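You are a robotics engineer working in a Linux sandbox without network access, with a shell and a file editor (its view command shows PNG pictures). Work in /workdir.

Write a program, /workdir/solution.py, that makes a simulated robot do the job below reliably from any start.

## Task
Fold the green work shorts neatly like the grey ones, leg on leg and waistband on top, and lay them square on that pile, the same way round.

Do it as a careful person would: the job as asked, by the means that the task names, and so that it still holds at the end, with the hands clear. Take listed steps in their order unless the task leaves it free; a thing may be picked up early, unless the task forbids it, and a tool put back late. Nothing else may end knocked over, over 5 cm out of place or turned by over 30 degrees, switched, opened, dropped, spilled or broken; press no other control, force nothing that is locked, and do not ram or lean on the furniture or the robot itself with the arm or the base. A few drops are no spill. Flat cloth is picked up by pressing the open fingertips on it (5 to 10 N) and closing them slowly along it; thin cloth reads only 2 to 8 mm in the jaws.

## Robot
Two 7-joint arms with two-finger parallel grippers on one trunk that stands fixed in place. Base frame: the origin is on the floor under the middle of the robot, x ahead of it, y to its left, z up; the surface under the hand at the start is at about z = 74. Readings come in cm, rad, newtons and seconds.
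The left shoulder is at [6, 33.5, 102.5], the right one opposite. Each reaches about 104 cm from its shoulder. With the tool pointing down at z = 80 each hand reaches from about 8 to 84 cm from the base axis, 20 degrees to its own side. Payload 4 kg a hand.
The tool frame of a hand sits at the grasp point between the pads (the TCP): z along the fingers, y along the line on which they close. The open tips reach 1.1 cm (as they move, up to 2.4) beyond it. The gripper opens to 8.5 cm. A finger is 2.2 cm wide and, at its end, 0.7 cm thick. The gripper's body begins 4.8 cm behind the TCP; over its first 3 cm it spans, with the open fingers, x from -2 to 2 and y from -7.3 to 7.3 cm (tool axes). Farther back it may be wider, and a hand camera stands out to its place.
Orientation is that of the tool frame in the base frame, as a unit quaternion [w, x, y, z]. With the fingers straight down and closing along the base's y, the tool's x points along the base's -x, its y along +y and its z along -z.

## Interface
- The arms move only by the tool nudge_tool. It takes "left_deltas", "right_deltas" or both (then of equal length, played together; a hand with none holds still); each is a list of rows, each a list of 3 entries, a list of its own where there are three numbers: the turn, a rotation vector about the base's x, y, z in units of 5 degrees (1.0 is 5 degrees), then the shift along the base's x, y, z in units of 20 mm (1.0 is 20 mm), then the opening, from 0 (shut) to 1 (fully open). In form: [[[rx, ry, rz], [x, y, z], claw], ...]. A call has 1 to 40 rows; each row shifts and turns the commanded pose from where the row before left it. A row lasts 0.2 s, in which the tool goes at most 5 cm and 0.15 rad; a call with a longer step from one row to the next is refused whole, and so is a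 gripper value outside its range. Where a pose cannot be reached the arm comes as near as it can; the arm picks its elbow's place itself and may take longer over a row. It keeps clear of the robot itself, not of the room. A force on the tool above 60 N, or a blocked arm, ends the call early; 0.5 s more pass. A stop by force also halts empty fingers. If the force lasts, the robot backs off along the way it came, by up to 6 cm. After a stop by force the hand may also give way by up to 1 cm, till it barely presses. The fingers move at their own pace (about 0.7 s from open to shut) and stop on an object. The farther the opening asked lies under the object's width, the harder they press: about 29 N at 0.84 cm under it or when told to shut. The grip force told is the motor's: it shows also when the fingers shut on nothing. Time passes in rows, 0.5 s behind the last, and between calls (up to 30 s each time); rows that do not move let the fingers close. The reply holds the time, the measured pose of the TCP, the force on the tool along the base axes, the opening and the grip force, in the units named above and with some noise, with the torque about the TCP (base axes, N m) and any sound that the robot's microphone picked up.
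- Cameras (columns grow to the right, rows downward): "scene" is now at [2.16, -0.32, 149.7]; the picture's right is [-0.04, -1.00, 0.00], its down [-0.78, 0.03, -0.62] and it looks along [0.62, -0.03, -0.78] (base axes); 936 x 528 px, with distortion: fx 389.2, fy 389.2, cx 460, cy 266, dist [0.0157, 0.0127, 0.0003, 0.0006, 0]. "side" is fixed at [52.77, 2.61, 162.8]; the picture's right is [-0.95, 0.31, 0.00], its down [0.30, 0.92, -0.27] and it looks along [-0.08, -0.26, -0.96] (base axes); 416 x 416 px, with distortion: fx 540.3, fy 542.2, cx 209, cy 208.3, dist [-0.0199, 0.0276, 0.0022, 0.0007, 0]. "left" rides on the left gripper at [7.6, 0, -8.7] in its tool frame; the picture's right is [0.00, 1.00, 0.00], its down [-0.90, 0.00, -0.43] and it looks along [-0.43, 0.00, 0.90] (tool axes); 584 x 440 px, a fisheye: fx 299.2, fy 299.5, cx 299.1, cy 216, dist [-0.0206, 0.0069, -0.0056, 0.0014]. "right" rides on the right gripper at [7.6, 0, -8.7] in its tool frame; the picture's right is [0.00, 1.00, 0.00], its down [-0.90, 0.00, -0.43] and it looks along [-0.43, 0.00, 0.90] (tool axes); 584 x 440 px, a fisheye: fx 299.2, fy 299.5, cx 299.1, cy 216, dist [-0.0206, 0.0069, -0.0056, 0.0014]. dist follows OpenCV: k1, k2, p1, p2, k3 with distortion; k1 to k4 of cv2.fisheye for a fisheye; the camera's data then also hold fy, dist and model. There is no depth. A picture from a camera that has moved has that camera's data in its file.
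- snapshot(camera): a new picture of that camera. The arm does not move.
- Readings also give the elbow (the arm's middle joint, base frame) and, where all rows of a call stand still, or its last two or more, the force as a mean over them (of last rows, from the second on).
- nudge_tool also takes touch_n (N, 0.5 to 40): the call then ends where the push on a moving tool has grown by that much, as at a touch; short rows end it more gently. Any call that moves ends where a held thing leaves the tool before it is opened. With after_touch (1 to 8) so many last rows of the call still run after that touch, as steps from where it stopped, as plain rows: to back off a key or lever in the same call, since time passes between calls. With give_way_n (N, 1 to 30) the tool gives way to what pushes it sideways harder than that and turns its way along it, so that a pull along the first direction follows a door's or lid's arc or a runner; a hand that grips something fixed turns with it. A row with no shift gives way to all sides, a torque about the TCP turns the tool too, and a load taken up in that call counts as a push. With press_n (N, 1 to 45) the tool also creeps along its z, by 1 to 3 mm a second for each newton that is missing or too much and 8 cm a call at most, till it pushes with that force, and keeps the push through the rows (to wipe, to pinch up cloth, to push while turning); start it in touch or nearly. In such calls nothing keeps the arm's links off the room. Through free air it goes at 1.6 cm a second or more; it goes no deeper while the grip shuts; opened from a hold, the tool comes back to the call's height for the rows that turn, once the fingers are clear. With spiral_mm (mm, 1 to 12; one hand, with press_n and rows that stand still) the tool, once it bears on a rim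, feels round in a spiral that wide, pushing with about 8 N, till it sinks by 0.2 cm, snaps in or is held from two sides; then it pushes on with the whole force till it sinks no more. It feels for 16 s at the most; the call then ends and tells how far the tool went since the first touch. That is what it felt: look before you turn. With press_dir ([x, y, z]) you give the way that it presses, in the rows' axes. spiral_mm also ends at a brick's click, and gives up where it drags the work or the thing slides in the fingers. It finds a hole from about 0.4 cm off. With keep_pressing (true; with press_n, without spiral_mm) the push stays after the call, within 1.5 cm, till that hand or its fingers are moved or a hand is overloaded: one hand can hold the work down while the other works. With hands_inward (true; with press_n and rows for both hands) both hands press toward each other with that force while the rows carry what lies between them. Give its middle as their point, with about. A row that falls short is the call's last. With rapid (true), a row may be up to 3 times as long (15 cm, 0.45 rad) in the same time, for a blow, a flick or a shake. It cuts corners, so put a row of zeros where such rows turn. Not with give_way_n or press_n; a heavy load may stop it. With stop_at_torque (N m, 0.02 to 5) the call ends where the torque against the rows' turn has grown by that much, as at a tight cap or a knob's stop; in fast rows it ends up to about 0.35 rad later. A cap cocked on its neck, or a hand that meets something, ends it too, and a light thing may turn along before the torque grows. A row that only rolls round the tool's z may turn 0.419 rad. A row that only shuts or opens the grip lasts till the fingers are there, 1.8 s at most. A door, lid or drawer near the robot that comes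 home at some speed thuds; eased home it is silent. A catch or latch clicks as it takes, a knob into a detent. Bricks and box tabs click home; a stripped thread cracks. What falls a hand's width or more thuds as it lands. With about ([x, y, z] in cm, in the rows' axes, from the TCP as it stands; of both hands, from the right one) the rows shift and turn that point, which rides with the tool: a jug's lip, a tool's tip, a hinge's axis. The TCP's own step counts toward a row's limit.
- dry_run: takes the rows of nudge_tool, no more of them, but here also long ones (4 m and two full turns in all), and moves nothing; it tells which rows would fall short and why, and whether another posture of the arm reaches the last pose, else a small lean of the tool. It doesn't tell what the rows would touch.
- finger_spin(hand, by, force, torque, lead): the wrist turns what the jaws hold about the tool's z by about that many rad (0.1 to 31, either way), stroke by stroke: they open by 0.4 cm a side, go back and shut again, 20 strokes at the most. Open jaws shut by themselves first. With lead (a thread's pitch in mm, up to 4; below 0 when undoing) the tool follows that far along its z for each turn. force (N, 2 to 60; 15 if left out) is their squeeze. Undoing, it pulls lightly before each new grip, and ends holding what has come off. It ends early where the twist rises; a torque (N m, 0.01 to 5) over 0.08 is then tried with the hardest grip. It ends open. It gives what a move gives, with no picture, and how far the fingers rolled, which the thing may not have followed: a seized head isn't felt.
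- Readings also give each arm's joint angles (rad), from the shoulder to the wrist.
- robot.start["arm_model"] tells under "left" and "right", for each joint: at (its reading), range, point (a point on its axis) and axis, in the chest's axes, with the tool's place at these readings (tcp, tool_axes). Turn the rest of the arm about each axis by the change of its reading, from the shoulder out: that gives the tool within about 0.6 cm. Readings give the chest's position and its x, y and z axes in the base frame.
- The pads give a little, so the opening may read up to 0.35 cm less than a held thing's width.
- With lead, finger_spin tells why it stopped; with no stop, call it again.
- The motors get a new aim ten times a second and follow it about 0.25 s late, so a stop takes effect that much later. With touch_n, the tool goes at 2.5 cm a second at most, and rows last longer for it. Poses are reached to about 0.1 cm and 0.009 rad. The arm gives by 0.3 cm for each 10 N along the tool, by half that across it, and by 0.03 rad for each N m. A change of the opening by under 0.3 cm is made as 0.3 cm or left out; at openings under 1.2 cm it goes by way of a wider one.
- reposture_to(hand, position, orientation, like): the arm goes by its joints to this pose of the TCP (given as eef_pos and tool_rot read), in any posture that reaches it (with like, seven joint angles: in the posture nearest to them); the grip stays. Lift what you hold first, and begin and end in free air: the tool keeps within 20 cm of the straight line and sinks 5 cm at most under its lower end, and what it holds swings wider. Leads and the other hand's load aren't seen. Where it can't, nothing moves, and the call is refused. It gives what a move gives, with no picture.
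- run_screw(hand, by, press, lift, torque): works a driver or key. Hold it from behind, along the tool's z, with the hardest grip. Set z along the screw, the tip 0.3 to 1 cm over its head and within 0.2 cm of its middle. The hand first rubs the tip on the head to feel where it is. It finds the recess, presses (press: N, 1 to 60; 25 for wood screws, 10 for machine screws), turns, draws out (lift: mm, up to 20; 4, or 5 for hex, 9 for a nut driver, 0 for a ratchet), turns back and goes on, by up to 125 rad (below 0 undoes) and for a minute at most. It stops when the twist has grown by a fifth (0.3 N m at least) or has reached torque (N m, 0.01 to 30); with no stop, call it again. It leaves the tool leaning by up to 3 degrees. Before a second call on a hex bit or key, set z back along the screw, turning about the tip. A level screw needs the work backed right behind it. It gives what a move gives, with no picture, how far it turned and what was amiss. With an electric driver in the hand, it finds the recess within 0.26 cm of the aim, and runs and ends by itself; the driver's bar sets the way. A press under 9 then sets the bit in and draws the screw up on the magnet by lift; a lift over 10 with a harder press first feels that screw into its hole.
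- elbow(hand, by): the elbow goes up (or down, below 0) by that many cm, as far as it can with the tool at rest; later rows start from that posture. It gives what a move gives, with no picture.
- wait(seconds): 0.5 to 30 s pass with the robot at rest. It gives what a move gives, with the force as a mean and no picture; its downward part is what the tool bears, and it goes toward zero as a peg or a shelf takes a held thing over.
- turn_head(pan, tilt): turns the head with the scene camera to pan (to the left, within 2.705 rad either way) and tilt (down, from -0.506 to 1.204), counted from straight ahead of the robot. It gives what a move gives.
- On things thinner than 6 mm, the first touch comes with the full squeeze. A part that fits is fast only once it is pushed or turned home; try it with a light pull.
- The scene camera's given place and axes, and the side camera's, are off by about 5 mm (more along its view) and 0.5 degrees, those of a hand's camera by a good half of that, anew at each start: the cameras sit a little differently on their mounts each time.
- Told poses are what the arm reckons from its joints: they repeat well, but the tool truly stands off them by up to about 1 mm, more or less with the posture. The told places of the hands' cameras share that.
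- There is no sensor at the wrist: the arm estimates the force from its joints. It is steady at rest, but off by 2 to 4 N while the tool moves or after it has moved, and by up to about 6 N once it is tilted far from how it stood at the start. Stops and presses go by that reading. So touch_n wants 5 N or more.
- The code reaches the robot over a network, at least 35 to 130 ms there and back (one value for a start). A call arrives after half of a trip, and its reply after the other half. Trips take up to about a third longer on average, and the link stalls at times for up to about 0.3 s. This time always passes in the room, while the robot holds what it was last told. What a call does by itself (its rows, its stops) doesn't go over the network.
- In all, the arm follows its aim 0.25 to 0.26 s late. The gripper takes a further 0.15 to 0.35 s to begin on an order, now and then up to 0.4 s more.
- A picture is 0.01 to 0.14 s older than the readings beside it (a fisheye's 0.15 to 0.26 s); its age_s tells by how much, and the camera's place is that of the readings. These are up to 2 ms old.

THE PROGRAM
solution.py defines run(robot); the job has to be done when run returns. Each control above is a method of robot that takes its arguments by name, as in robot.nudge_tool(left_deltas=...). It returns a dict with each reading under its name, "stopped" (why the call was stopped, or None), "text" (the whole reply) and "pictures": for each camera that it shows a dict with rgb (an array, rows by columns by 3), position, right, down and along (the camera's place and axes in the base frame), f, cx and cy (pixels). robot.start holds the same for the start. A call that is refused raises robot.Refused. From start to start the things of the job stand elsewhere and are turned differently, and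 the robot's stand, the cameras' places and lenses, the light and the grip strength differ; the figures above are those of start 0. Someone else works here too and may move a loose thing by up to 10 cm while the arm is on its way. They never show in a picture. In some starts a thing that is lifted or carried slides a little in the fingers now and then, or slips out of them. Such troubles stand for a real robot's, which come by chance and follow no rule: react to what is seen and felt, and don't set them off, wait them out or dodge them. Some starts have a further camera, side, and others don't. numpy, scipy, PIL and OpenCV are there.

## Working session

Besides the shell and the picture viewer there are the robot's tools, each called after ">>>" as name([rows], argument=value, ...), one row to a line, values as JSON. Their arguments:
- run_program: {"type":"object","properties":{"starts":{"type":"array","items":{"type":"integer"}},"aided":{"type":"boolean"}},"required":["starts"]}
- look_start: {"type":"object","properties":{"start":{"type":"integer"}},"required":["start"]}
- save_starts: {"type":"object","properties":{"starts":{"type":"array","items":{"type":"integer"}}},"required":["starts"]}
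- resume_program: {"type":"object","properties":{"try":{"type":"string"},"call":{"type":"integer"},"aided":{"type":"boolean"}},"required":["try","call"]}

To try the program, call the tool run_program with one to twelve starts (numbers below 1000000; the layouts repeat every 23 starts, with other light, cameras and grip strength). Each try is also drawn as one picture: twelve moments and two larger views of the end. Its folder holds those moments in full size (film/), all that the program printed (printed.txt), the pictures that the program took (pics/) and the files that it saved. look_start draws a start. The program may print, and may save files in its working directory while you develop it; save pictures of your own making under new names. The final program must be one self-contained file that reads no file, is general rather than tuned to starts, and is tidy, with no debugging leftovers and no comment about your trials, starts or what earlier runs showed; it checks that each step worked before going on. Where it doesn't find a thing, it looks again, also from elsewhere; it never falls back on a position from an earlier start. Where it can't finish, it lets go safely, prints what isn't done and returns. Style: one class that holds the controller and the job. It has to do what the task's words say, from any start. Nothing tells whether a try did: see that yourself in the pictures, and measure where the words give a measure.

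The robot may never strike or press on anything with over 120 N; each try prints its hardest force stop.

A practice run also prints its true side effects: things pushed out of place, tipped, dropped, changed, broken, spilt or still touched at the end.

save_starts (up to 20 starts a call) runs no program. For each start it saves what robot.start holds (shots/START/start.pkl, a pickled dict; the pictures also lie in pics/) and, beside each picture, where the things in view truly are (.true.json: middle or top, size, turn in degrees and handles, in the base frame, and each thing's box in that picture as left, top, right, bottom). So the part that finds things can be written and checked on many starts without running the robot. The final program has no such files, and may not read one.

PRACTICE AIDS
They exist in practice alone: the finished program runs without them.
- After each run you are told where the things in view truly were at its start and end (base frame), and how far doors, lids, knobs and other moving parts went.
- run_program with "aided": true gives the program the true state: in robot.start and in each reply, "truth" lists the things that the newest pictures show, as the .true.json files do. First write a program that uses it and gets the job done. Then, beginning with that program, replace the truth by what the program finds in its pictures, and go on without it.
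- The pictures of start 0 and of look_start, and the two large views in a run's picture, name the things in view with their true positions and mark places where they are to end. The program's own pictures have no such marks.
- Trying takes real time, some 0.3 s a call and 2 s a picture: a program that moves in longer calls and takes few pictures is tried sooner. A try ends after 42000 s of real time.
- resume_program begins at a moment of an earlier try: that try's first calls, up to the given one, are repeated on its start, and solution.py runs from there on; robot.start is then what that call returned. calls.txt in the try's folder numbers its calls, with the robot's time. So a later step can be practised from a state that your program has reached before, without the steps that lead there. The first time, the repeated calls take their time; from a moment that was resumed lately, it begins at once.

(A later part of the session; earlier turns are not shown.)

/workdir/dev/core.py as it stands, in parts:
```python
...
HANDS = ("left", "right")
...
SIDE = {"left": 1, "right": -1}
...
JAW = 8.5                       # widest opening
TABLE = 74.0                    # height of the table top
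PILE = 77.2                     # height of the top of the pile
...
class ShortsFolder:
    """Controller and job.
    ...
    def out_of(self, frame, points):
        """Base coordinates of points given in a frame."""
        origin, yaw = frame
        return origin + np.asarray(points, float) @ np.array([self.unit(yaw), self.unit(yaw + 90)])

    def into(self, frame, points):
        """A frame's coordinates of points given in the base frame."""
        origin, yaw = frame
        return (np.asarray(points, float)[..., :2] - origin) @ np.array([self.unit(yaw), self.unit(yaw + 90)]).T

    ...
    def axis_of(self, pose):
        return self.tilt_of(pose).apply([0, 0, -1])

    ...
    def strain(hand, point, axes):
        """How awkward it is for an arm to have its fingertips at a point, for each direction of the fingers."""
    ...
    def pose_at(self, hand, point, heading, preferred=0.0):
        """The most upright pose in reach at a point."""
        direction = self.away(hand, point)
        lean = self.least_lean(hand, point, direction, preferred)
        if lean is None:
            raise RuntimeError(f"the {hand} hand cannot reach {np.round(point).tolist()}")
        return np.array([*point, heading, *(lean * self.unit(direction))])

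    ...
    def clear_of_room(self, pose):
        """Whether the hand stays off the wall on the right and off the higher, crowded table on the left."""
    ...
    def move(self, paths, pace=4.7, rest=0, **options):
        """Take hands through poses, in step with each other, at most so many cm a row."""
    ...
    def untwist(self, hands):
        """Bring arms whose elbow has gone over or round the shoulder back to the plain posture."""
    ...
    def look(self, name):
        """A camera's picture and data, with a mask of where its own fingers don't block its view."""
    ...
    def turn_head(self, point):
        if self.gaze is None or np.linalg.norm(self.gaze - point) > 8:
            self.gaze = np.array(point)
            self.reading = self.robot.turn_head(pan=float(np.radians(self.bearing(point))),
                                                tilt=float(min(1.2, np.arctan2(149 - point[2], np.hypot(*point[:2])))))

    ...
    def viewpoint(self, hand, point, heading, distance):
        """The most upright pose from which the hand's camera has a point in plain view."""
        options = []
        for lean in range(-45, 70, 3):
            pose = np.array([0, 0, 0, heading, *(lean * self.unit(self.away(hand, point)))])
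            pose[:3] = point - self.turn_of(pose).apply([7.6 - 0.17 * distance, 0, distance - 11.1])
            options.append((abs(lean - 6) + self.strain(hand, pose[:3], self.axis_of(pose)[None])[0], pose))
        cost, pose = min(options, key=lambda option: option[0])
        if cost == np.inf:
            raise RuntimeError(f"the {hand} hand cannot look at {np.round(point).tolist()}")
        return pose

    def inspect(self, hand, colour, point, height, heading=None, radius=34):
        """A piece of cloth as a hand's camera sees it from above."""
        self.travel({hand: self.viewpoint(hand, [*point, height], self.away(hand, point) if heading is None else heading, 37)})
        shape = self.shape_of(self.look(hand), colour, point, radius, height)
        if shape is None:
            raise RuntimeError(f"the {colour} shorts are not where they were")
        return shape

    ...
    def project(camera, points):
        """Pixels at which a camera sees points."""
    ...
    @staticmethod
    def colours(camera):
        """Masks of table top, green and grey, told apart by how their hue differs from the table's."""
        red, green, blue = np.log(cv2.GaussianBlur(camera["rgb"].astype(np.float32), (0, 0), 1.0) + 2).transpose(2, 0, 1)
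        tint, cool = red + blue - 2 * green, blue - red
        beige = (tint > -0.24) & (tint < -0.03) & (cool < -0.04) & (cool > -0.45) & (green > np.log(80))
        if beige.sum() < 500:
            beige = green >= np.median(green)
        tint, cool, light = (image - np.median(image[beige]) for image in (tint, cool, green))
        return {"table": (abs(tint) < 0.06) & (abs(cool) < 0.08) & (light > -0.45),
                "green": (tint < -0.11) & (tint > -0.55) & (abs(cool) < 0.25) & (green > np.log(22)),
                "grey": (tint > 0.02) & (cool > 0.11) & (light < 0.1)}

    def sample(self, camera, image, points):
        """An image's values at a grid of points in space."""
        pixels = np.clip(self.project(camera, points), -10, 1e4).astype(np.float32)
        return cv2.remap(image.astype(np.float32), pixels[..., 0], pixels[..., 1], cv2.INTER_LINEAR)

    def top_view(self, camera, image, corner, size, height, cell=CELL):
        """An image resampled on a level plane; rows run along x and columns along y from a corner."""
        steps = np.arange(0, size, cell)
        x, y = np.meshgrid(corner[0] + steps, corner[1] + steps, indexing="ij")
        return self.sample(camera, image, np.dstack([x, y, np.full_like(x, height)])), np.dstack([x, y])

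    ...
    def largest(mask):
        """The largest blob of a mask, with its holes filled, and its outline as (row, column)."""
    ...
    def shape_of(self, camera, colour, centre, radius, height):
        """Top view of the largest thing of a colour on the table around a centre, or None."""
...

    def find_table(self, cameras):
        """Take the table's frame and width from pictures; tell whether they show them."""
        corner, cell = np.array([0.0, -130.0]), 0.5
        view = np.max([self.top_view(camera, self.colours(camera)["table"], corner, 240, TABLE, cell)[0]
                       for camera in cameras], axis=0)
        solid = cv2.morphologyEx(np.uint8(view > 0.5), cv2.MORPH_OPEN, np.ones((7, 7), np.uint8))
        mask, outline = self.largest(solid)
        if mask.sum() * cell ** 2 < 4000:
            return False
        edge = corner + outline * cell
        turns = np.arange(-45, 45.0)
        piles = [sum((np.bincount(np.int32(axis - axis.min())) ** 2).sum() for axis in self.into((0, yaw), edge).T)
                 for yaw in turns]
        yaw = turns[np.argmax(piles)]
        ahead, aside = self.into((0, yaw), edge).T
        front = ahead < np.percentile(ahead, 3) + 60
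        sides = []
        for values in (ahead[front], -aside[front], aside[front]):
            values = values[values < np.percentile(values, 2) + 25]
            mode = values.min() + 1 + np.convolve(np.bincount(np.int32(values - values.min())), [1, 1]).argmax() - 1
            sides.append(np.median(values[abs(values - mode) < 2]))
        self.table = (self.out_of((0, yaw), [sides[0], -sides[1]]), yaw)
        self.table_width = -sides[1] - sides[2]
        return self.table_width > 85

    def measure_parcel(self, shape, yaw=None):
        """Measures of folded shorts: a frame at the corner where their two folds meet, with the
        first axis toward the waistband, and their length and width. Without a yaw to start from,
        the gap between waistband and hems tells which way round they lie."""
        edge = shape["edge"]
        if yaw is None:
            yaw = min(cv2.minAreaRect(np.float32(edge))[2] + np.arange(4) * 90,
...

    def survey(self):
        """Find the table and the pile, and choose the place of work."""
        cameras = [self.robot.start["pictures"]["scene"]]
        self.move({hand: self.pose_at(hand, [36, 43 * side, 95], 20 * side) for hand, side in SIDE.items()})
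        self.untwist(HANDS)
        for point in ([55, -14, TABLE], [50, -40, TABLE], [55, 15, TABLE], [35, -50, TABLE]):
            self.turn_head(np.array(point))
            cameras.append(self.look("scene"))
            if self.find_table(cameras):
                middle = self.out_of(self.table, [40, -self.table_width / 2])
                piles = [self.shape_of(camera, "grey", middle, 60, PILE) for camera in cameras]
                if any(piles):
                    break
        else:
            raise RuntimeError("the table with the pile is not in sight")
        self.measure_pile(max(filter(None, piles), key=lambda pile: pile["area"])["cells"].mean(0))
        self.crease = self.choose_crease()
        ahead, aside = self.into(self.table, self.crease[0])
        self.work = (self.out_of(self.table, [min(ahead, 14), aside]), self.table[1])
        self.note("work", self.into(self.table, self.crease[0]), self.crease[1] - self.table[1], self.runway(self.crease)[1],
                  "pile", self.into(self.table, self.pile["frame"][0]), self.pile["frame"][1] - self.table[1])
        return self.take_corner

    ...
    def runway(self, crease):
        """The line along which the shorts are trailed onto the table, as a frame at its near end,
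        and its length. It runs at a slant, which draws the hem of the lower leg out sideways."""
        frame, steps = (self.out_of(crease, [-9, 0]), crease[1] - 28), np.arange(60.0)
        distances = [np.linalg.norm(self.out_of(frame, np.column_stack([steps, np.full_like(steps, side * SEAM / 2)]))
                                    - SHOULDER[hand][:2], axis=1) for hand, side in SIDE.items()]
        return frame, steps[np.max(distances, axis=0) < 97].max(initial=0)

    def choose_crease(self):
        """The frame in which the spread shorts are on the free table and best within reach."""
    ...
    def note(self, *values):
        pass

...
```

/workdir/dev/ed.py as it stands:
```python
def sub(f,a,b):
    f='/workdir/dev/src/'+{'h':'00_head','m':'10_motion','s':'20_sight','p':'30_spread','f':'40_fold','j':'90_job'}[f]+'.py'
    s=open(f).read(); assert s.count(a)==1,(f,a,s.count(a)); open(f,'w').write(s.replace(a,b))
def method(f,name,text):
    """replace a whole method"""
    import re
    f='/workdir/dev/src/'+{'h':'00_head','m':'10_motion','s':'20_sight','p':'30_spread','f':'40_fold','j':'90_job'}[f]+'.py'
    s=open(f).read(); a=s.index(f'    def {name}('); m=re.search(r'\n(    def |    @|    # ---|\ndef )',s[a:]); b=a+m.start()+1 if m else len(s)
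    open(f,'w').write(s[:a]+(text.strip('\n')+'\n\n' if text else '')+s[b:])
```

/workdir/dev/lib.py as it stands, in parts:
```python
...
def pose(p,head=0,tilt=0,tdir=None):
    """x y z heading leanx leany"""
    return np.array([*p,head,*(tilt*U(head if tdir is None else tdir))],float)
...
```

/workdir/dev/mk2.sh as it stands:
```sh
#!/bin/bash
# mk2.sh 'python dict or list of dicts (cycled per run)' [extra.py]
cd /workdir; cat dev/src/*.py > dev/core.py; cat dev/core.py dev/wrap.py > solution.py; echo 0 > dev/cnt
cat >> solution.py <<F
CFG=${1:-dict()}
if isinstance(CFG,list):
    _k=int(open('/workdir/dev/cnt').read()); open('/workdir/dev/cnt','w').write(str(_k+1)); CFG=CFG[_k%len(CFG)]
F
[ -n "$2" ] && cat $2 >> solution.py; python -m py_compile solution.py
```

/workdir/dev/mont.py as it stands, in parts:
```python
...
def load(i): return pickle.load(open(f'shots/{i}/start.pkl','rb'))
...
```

View /workdir/out/a.png

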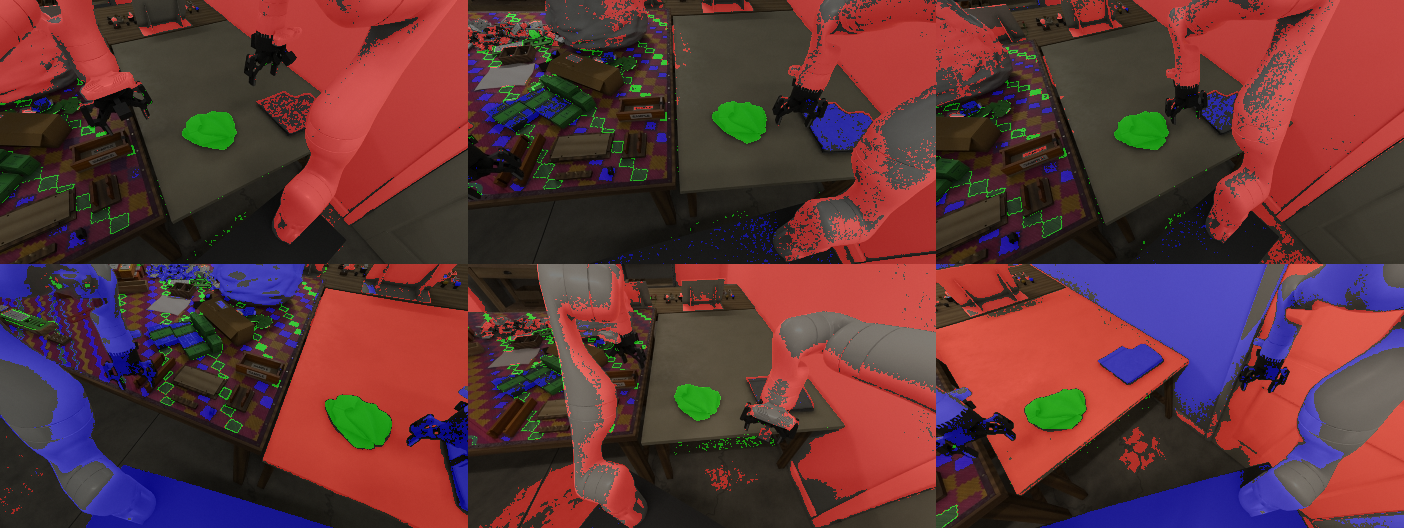

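>>> save_starts(starts=[200,201,202,203,204,205,206,207,208,209,210,211,212,213,214,215,216,217,218,219])

```text
shots/200: start.pkl, pics/000_scene.true.json, pics/000_right.true.json, pics/000_left.true.json, pics/000_side.true.json
shots/201: start.pkl, pics/000_scene.true.json, pics/000_right.true.json, pics/000_left.true.json, pics/000_side.true.json
shots/202: start.pkl, pics/000_scene.true.json, pics/000_right.true.json, pics/000_left.true.json, pics/000_side.true.json
shots/203: start.pkl, pics/000_scene.true.json, pics/000_right.true.json, pics/000_left.true.json, pics/000_side.true.json
shots/204: start.pkl, pics/000_scene.true.json, pics/000_right.true.json, pics/000_left.true.json, pics/000_side.true.json
shots/205: start.pkl, pics/000_scene.true.json, pics/000_right.true.json, pics/000_left.true.json, pics/000_side.true.json
shots/206: start.pkl, pics/000_scene.true.json, pics/000_right.true.json, pics/000_left.true.json, pics/000_side.true.json
shots/207: start.pkl, pics/000_scene.true.json, pics/000_right.true.json, pics/000_left.true.json, pics/000_side.true.json
shots/208: start.pkl, pics/000_scene.true.json, pics/000_right.true.json, pics/000_left.true.json, pics/000_side.true.json
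shots/209: start.pkl, pics/000_scene.true.json, pics/000_right.true.json, pics/000_left.true.json, pics/000_side.true.json
shots/210: start.pkl, pics/000_scene.true.json, pics/000_right.true.json, pics/000_left.true.json, pics/000_side.true.json
shots/211: start.pkl, pics/000_scene.true.json, pics/000_right.true.json, pics/000_left.true.json, pics/000_side.true.json
shots/212: start.pkl, pics/000_scene.true.json, pics/000_right.true.json, pics/000_left.true.json, pics/000_side.true.json
shots/213: start.pkl, pics/000_scene.true.json, pics/000_right.true.json, pics/000_left.true.json, pics/000_side.true.json
shots/214: start.pkl, pics/000_scene.true.json, pics/000_right.true.json, pics/000_left.true.json, pics/000_side.true.json
shots/215: start.pkl, pics/000_scene.true.json, pics/000_right.true.json, pics/000_left.true.json, pics/000_side.true.json
shots/216: start.pkl, pics/000_scene.true.json, pics/000_right.true.json, pics/000_left.true.json, pics/000_side.true.json
shots/217: start.pkl, pics/000_scene.true.json, pics/000_right.true.json, pics/000_left.true.json, pics/000_side.true.json
shots/218: start.pkl, pics/000_scene.true.json, pics/000_right.true.json, pics/000_left.true.json, pics/000_side.true.json
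shots/219: start.pkl, pics/000_scene.true.json, pics/000_right.true.json, pics/000_left.true.json, pics/000_side.true.json
```

>>> save_starts(starts=[220,221,222,223,224,225,226,227,228,229,230,231,232,233,234,235,236,237,238,239])

```text
shots/220: start.pkl, pics/000_scene.true.json, pics/000_right.true.json, pics/000_left.true.json, pics/000_side.true.json
shots/221: start.pkl, pics/000_scene.true.json, pics/000_right.true.json, pics/000_left.true.json, pics/000_side.true.json
shots/222: start.pkl, pics/000_scene.true.json, pics/000_right.true.json, pics/000_left.true.json, pics/000_side.true.json
shots/223: start.pkl, pics/000_scene.true.json, pics/000_right.true.json, pics/000_left.true.json, pics/000_side.true.json
shots/224: start.pkl, pics/000_scene.true.json, pics/000_right.true.json, pics/000_left.true.json, pics/000_side.true.json
shots/225: start.pkl, pics/000_scene.true.json, pics/000_right.true.json, pics/000_left.true.json, pics/000_side.true.json
shots/226: start.pkl, pics/000_scene.true.json, pics/000_right.true.json, pics/000_left.true.json, pics/000_side.true.json
shots/227: start.pkl, pics/000_scene.true.json, pics/000_right.true.json, pics/000_left.true.json, pics/000_side.true.json
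shots/228: start.pkl, pics/000_scene.true.json, pics/000_right.true.json, pics/000_left.true.json, pics/000_side.true.json
shots/229: start.pkl, pics/000_scene.true.json, pics/000_right.true.json, pics/000_left.true.json, pics/000_side.true.json
shots/230: start.pkl, pics/000_scene.true.json, pics/000_right.true.json, pics/000_left.true.json, pics/000_side.true.json
shots/231: start.pkl, pics/000_scene.true.json, pics/000_right.true.json, pics/000_left.true.json, pics/000_side.true.json
shots/232: start.pkl, pics/000_scene.true.json, pics/000_right.true.json, pics/000_left.true.json, pics/000_side.true.json
shots/233: start.pkl, pics/000_scene.true.json, pics/000_right.true.json, pics/000_left.true.json, pics/000_side.true.json
shots/234: start.pkl, pics/000_scene.true.json, pics/000_right.true.json, pics/000_left.true.json, pics/000_side.true.json
shots/235: start.pkl, pics/000_scene.true.json, pics/000_right.true.json, pics/000_left.true.json, pics/000_side.true.json
shots/236: start.pkl, pics/000_scene.true.json, pics/000_right.true.json, pics/000_left.true.json, pics/000_side.true.json
shots/237: start.pkl, pics/000_scene.true.json, pics/000_right.true.json, pics/000_left.true.json, pics/000_side.true.json
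shots/238: start.pkl, pics/000_scene.true.json, pics/000_right.true.json, pics/000_left.true.json, pics/000_side.true.json
shots/239: start.pkl, pics/000_scene.true.json, pics/000_right.true.json, pics/000_left.true.json, pics/000_side.true.json
```

```bash
cd /workdir && cat > dev/t_col.py <<'E'
import pickle,glob,sys,re; sys.path.insert(0,'/workdir/dev')
from core import *
import matplotlib
E
python - <<'E'
import pickle,glob,sys,re,os; sys.path.insert(0,'/workdir/dev')
from core import *
s=ShortsFolder.__new__(ShortsFolder); T=pickle.load(open('dev/tables.pkl','rb'))
res={}
for d in sorted(glob.glob('shots/*/start.pkl')):
    n=int(d.split('/')[1]); st=pickle.load(open(d,'rb')); fr=T[n%23][0]
    for name in('scene','left','right'):
        c=st['pictures'][name]
        r,g,b=np.log(cv2.GaussianBlur(c["rgb"].astype(np.float32),(0,0),1.0)+2).transpose(2,0,1); F=np.dstack([r+b-2*g,b-r,g])
        for what,(x0,x1,y0,y1,z) in dict(table=(3,70,-55,-3,74),green=(27,35,-33,-24,81),grey=(14,28,-83,-64,77.2)).items():
            X,Y=np.meshgrid(np.linspace(x0,x1,25),np.linspace(y0,y1,25)); P=s.out_of(fr,np.c_[X.ravel(),Y.ravel()]); u=np.int32(s.project(c,np.c_[P,np.full(len(P),z)]))
            H,W=g.shape; ok=(u[:,0]>40)&(u[:,0]<W-40)&(u[:,1]>10)&(u[:,1]<(H if name=='scene' else 245))
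            if ok.sum()>(300 if what!='table' else 100):
                v=F[u[ok,1],u[ok,0]]
                if what=='table': v=v[v[:,2]>np.median(v[:,2])-.1]
                if (abs(v-np.median(v,0))[:,:2].max(1)<.07).mean()>.6: res.setdefault((name=='scene',what),{})[n,name]=np.median(v,0)
np.set_printoptions(precision=2,suppress=True,linewidth=150)
for k,v in res.items():
    a=np.array(list(v.values())); print(k,len(a),'abs',*np.percentile(a,[0,5,50,95,100],axis=0).T)
    if k[1]!='table':
        t=res[k[0],'table']; a=np.array([v[q]-t[q] for q in v if q in t]); print('     rel',len(a),*np.percentile(a,[0,5,50,95,100],axis=0).T)
E
```

```text
(True, 'table') 73 abs [-0.18 -0.16 -0.11 -0.07 -0.04] [-0.44 -0.35 -0.25 -0.12 -0.07] [4.64 4.67 4.85 5.06 5.15]
(True, 'green') 50 abs [-0.44 -0.4  -0.3  -0.09 -0.07] [-0.49 -0.35 -0.26 -0.15 -0.07] [4.04 4.17 4.46 5.02 5.13]
     rel 50 [-0.28 -0.27 -0.2  -0.   -0.  ] [-0.04 -0.01  0.    0.02  0.02] [-0.8  -0.65 -0.47  0.03  0.06]
(True, 'grey') 73 abs [-0.06 -0.03  0.    0.05  0.06] [-0.21 -0.13 -0.01  0.12  0.17] [3.92 4.29 4.47 4.88 5.14]
     rel 73 [0.1  0.1  0.12 0.13 0.13] [0.2  0.2  0.24 0.25 0.26] [-0.95 -0.48 -0.38  0.02  0.11]
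(False, 'table') 143 abs [-0.2  -0.17 -0.11 -0.07 -0.05] [-0.4  -0.34 -0.23 -0.12 -0.07] [4.84 4.89 5.06 5.24 5.32]
(False, 'green') 39 abs [-0.46 -0.43 -0.35 -0.15 -0.11] [-0.44 -0.4  -0.23 -0.14 -0.13] [4.24 4.29 4.49 4.95 5.16]
     rel 39 [-0.27 -0.27 -0.24 -0.01 -0.  ] [-0.04 -0.04 -0.    0.02  0.04] [-0.68 -0.67 -0.53 -0.05 -0.02]
(False, 'grey') 60 abs [-0.06 -0.05  0.    0.05  0.06] [-0.18 -0.11  0.01  0.11  0.12] [4.39 4.47 4.65 4.84 4.92]
     rel 60 [0.1  0.1  0.12 0.13 0.13] [0.21 0.22 0.23 0.24 0.25] [-0.53 -0.5  -0.39 -0.31 -0.28]
```

```bash
cd /workdir && python - <<'E'
import sys; sys.path.insert(0,'dev')
from ed import *
method('s','colours','''
    def colours(camera):
        """Masks of table top, green and grey. A camera's colour cast shifts all hues alike, so the
        table's hue is found as the one from which the other two lie at their known distances."""
        red, green, blue = np.log(cv2.GaussianBlur(camera["rgb"].astype(np.float32), (0, 0), 1.0) + 2).transpose(2, 0, 1)
        tint, cool, lit = red + blue - 2 * green, blue - red, green > np.log(40)
        counts = np.histogram2d(tint[lit], cool[lit], 200, [[-1, 1], [-1, 1]])[0]
        common = np.log1p(cv2.GaussianBlur(counts, (0, 0), 2.0) / 10)
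        score = (2 * common + np.roll(common, 25, 0) + np.roll(common, (-11, -21), (0, 1)))[76:99, 48:100]
        best = (np.array(np.unravel_index(score.argmax(), score.shape)) + [76.5, 48.5]) / 100 - 1
        tint, cool = tint - best[0], cool - best[1]
        beige = (abs(tint) < 0.06) & (abs(cool) < 0.08) & lit
        light = green - np.median(green[beige] if beige.any() else green)
        return {"table": beige & (light > -0.45), "ref": best,
                "green": (tint < -0.11) & (tint > -0.55) & (abs(cool) < 0.25) & (green > np.log(22)),
                "grey": (tint > 0.02) & (cool > 0.11) & (light < 0.1)}
''')
method('s','find_table','''
    def find_table(self, cameras):
        """Take the frame and width of the table under the green shorts from pictures; tell whether they show them."""
        corner, cell = np.array([0.0, -130.0]), 0.5
        top, green = np.max([[self.top_view(camera, masks[colour], corner, 240, TABLE, cell)[0] for colour in ("table", "green")]
                             for camera, masks in zip(cameras, map(self.colours, cameras))], axis=0) > 0.5
        solid, heap = (cv2.morphologyEx(np.uint8(mask), cv2.MORPH_OPEN, np.ones((11, 11), np.uint8)) for mask in (top | green, green))
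        parts = cv2.connectedComponents(solid)[1]
        part = np.bincount(parts[self.largest(heap)[0] > 0], minlength=1).argmax()
        mask, outline = self.largest(parts == part)
        if part == 0 or mask.sum() * cell ** 2 < 4000:
            return False
        edge = corner + outline * cell
        turns = np.arange(-45, 45, 0.5)
        piles = [sum((np.bincount(np.int32(axis - axis.min())) ** 2).sum() for axis in self.into((0, yaw), edge).T)
                 for yaw in turns]
        yaw = turns[np.argmax(piles)]
        ahead, aside = self.into((0, yaw), edge).T
        front = ahead < np.percentile(ahead, 3) + 80
        sides = []
        for values in (ahead[front], -aside[front], aside[front]):
            values = values[values < np.percentile(values, 2) + 25]
            mode = values.min() + np.convolve(np.bincount(np.int32(values - values.min())), [1, 1]).argmax()
            on_line = values[abs(values - mode) < 2]
            if len(on_line) * cell < 25:
                return False
            sides.append(np.median(on_line))
        self.table = (self.out_of((0, yaw), [sides[0], -sides[1]]), yaw)
        self.table_width = -sides[1] - sides[2]
        return 90 < self.table_width < 110
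''')
method('p','survey','''
    def survey(self):
        """Find the table and the pile, and choose the place of work."""
        cameras = [self.robot.start["pictures"]["scene"]]
        self.move({hand: self.pose_at(hand, [38, 41 * side, 96], 20 * side) for hand, side in SIDE.items()})
        self.untwist(HANDS)
        for point in ([55, -14, TABLE], [50, -40, TABLE], [55, 15, TABLE], [35, -50, TABLE]):
            self.turn_head(np.array(point))
            cameras.append(self.look("scene"))
            if self.find_table(cameras):
                break
        else:
            raise RuntimeError("the table with the shorts is not in sight")
        self.measure_pile(*self.out_of(self.table, [[23, 25 - self.table_width], [50, 30 - self.table_width], [25, -45]]))
        self.crease = self.choose_crease()
        ahead, aside = self.into(self.table, self.crease[0])
        self.work = (self.out_of(self.table, [min(ahead, 14), aside]), self.table[1])
        self.note("work", self.into(self.table, self.crease[0]), self.crease[1] - self.table[1], self.runway(self.crease)[1],
                  "pile", self.into(self.table, self.pile["frame"][0]), self.pile["frame"][1] - self.table[1])
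        return self.take_corner
''')
method('p','measure_pile','''
    def measure_pile(self, *places):
        """Look for the pile at places with the right hand's camera, and measure it from right above."""
        self.opening["right"] = JAW
        for middle in places:
            for _ in range(4):
                shape = self.inspect("right", "grey", middle, PILE, self.table[1])
                if shape is None or shape["area"] < 200:
                    break
                expected, middle = middle, shape["cells"].mean(0)
                if np.linalg.norm(middle - expected) < 5:
                    self.pile = self.measure_parcel(shape)
                    return
        raise RuntimeError("the pile is not in sight")
''')
sub('m','''        shape = self.shape_of(self.look(hand), colour, point, radius, height)
        if shape is None:
            raise RuntimeError(f"the {colour} shorts are not where they were")
        return shape''','''        shape = self.shape_of(self.look(hand), colour, point, radius, height)
        if shape is None and colour == "green":
            raise RuntimeError("the shorts are not where they were")
        return shape''')
sub('m','''            options.append((abs(lean - 6) + self.strain(hand, pose[:3], self.axis_of(pose)[None])[0], pose))''','''            strain = self.strain(hand, pose[:3], self.axis_of(pose)[None])[0] if self.clear_of_room(pose) else np.inf
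            options.append((abs(lean - 6) + strain, pose))''')
E
cat > dev/t_tab.py <<'E'
import pickle,glob,sys,re,os,json; sys.path.insert(0,'/workdir/dev')
from core import *
s=ShortsFolder.__new__(ShortsFolder); T=pickle.load(open('dev/tables.pkl','rb')); E=[]; bad=[]
def t(tag,n,cams):
    s.table=None; ok=s.find_table(cams); fr,w=T[n%23]
    if not ok: bad.append(tag); return
    e=[*s.into(fr,s.table[0]),s.table[1]-fr[1],s.table_width-w]; E.append(e)
    if np.abs(e).max()>2.5: print(tag,np.round(e,1))
for f in sorted(glob.glob('shots/*/start.pkl')): n=int(f.split('/')[1]); t(n,n,[pickle.load(open(f,'rb'))['pictures']['scene']])
for f in sorted(glob.glob('runs/*/p01_scene*.pkl')):
    if 'survey' in f or f[5:8] in('031','032'): n=int(re.search(r'start(\d+)',f)[1]); t(f[5:17],n,[pickle.load(open(f,'rb'))])
print(len(E),np.std(E,axis=0).round(2),'notfound',bad)
E
bash dev/mk2.sh; python dev/t_tab.py
cat > dev/t_col.py <<'E'
import pickle,glob,sys,re; sys.path.insert(0,'/workdir/dev')
from core import *
R={}
for f in sorted(sum([glob.glob(g) for g in sys.argv[1:]],[])):
    m=re.search(r'start(\d+)/p\d+_([a-z]+)',f)
    if m: R.setdefault((m[1],m[2]),[]).append((f,ShortsFolder.colours(pickle.load(open(f,'rb')))['ref']))
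n=0
for k,v in R.items():
    a=np.array([x[1] for x in v]); md=np.median(a,0); n+=len(v)
    for f,r in v:
        if abs(r-md).max()>.035: print(f,(r-md).round(2))
print(n)
E
python dev/t_col.py 'runs/0[345]*/p*.pkl' | tail -30
```

```text
16 [ 0.  -0.5  0.  -3.5]
032_start28/ [ 2.6  2.7 -1.   1.7]
106 [0.59 0.61 0.41 0.81] notfound [18, 19, 20, 202, 203, 205, 208, 21, 212, 22, 221, 225, 226, 227, 228, 229, 235, 5, '035_start20/', '036_start20/', '057_start8/p']
512
```

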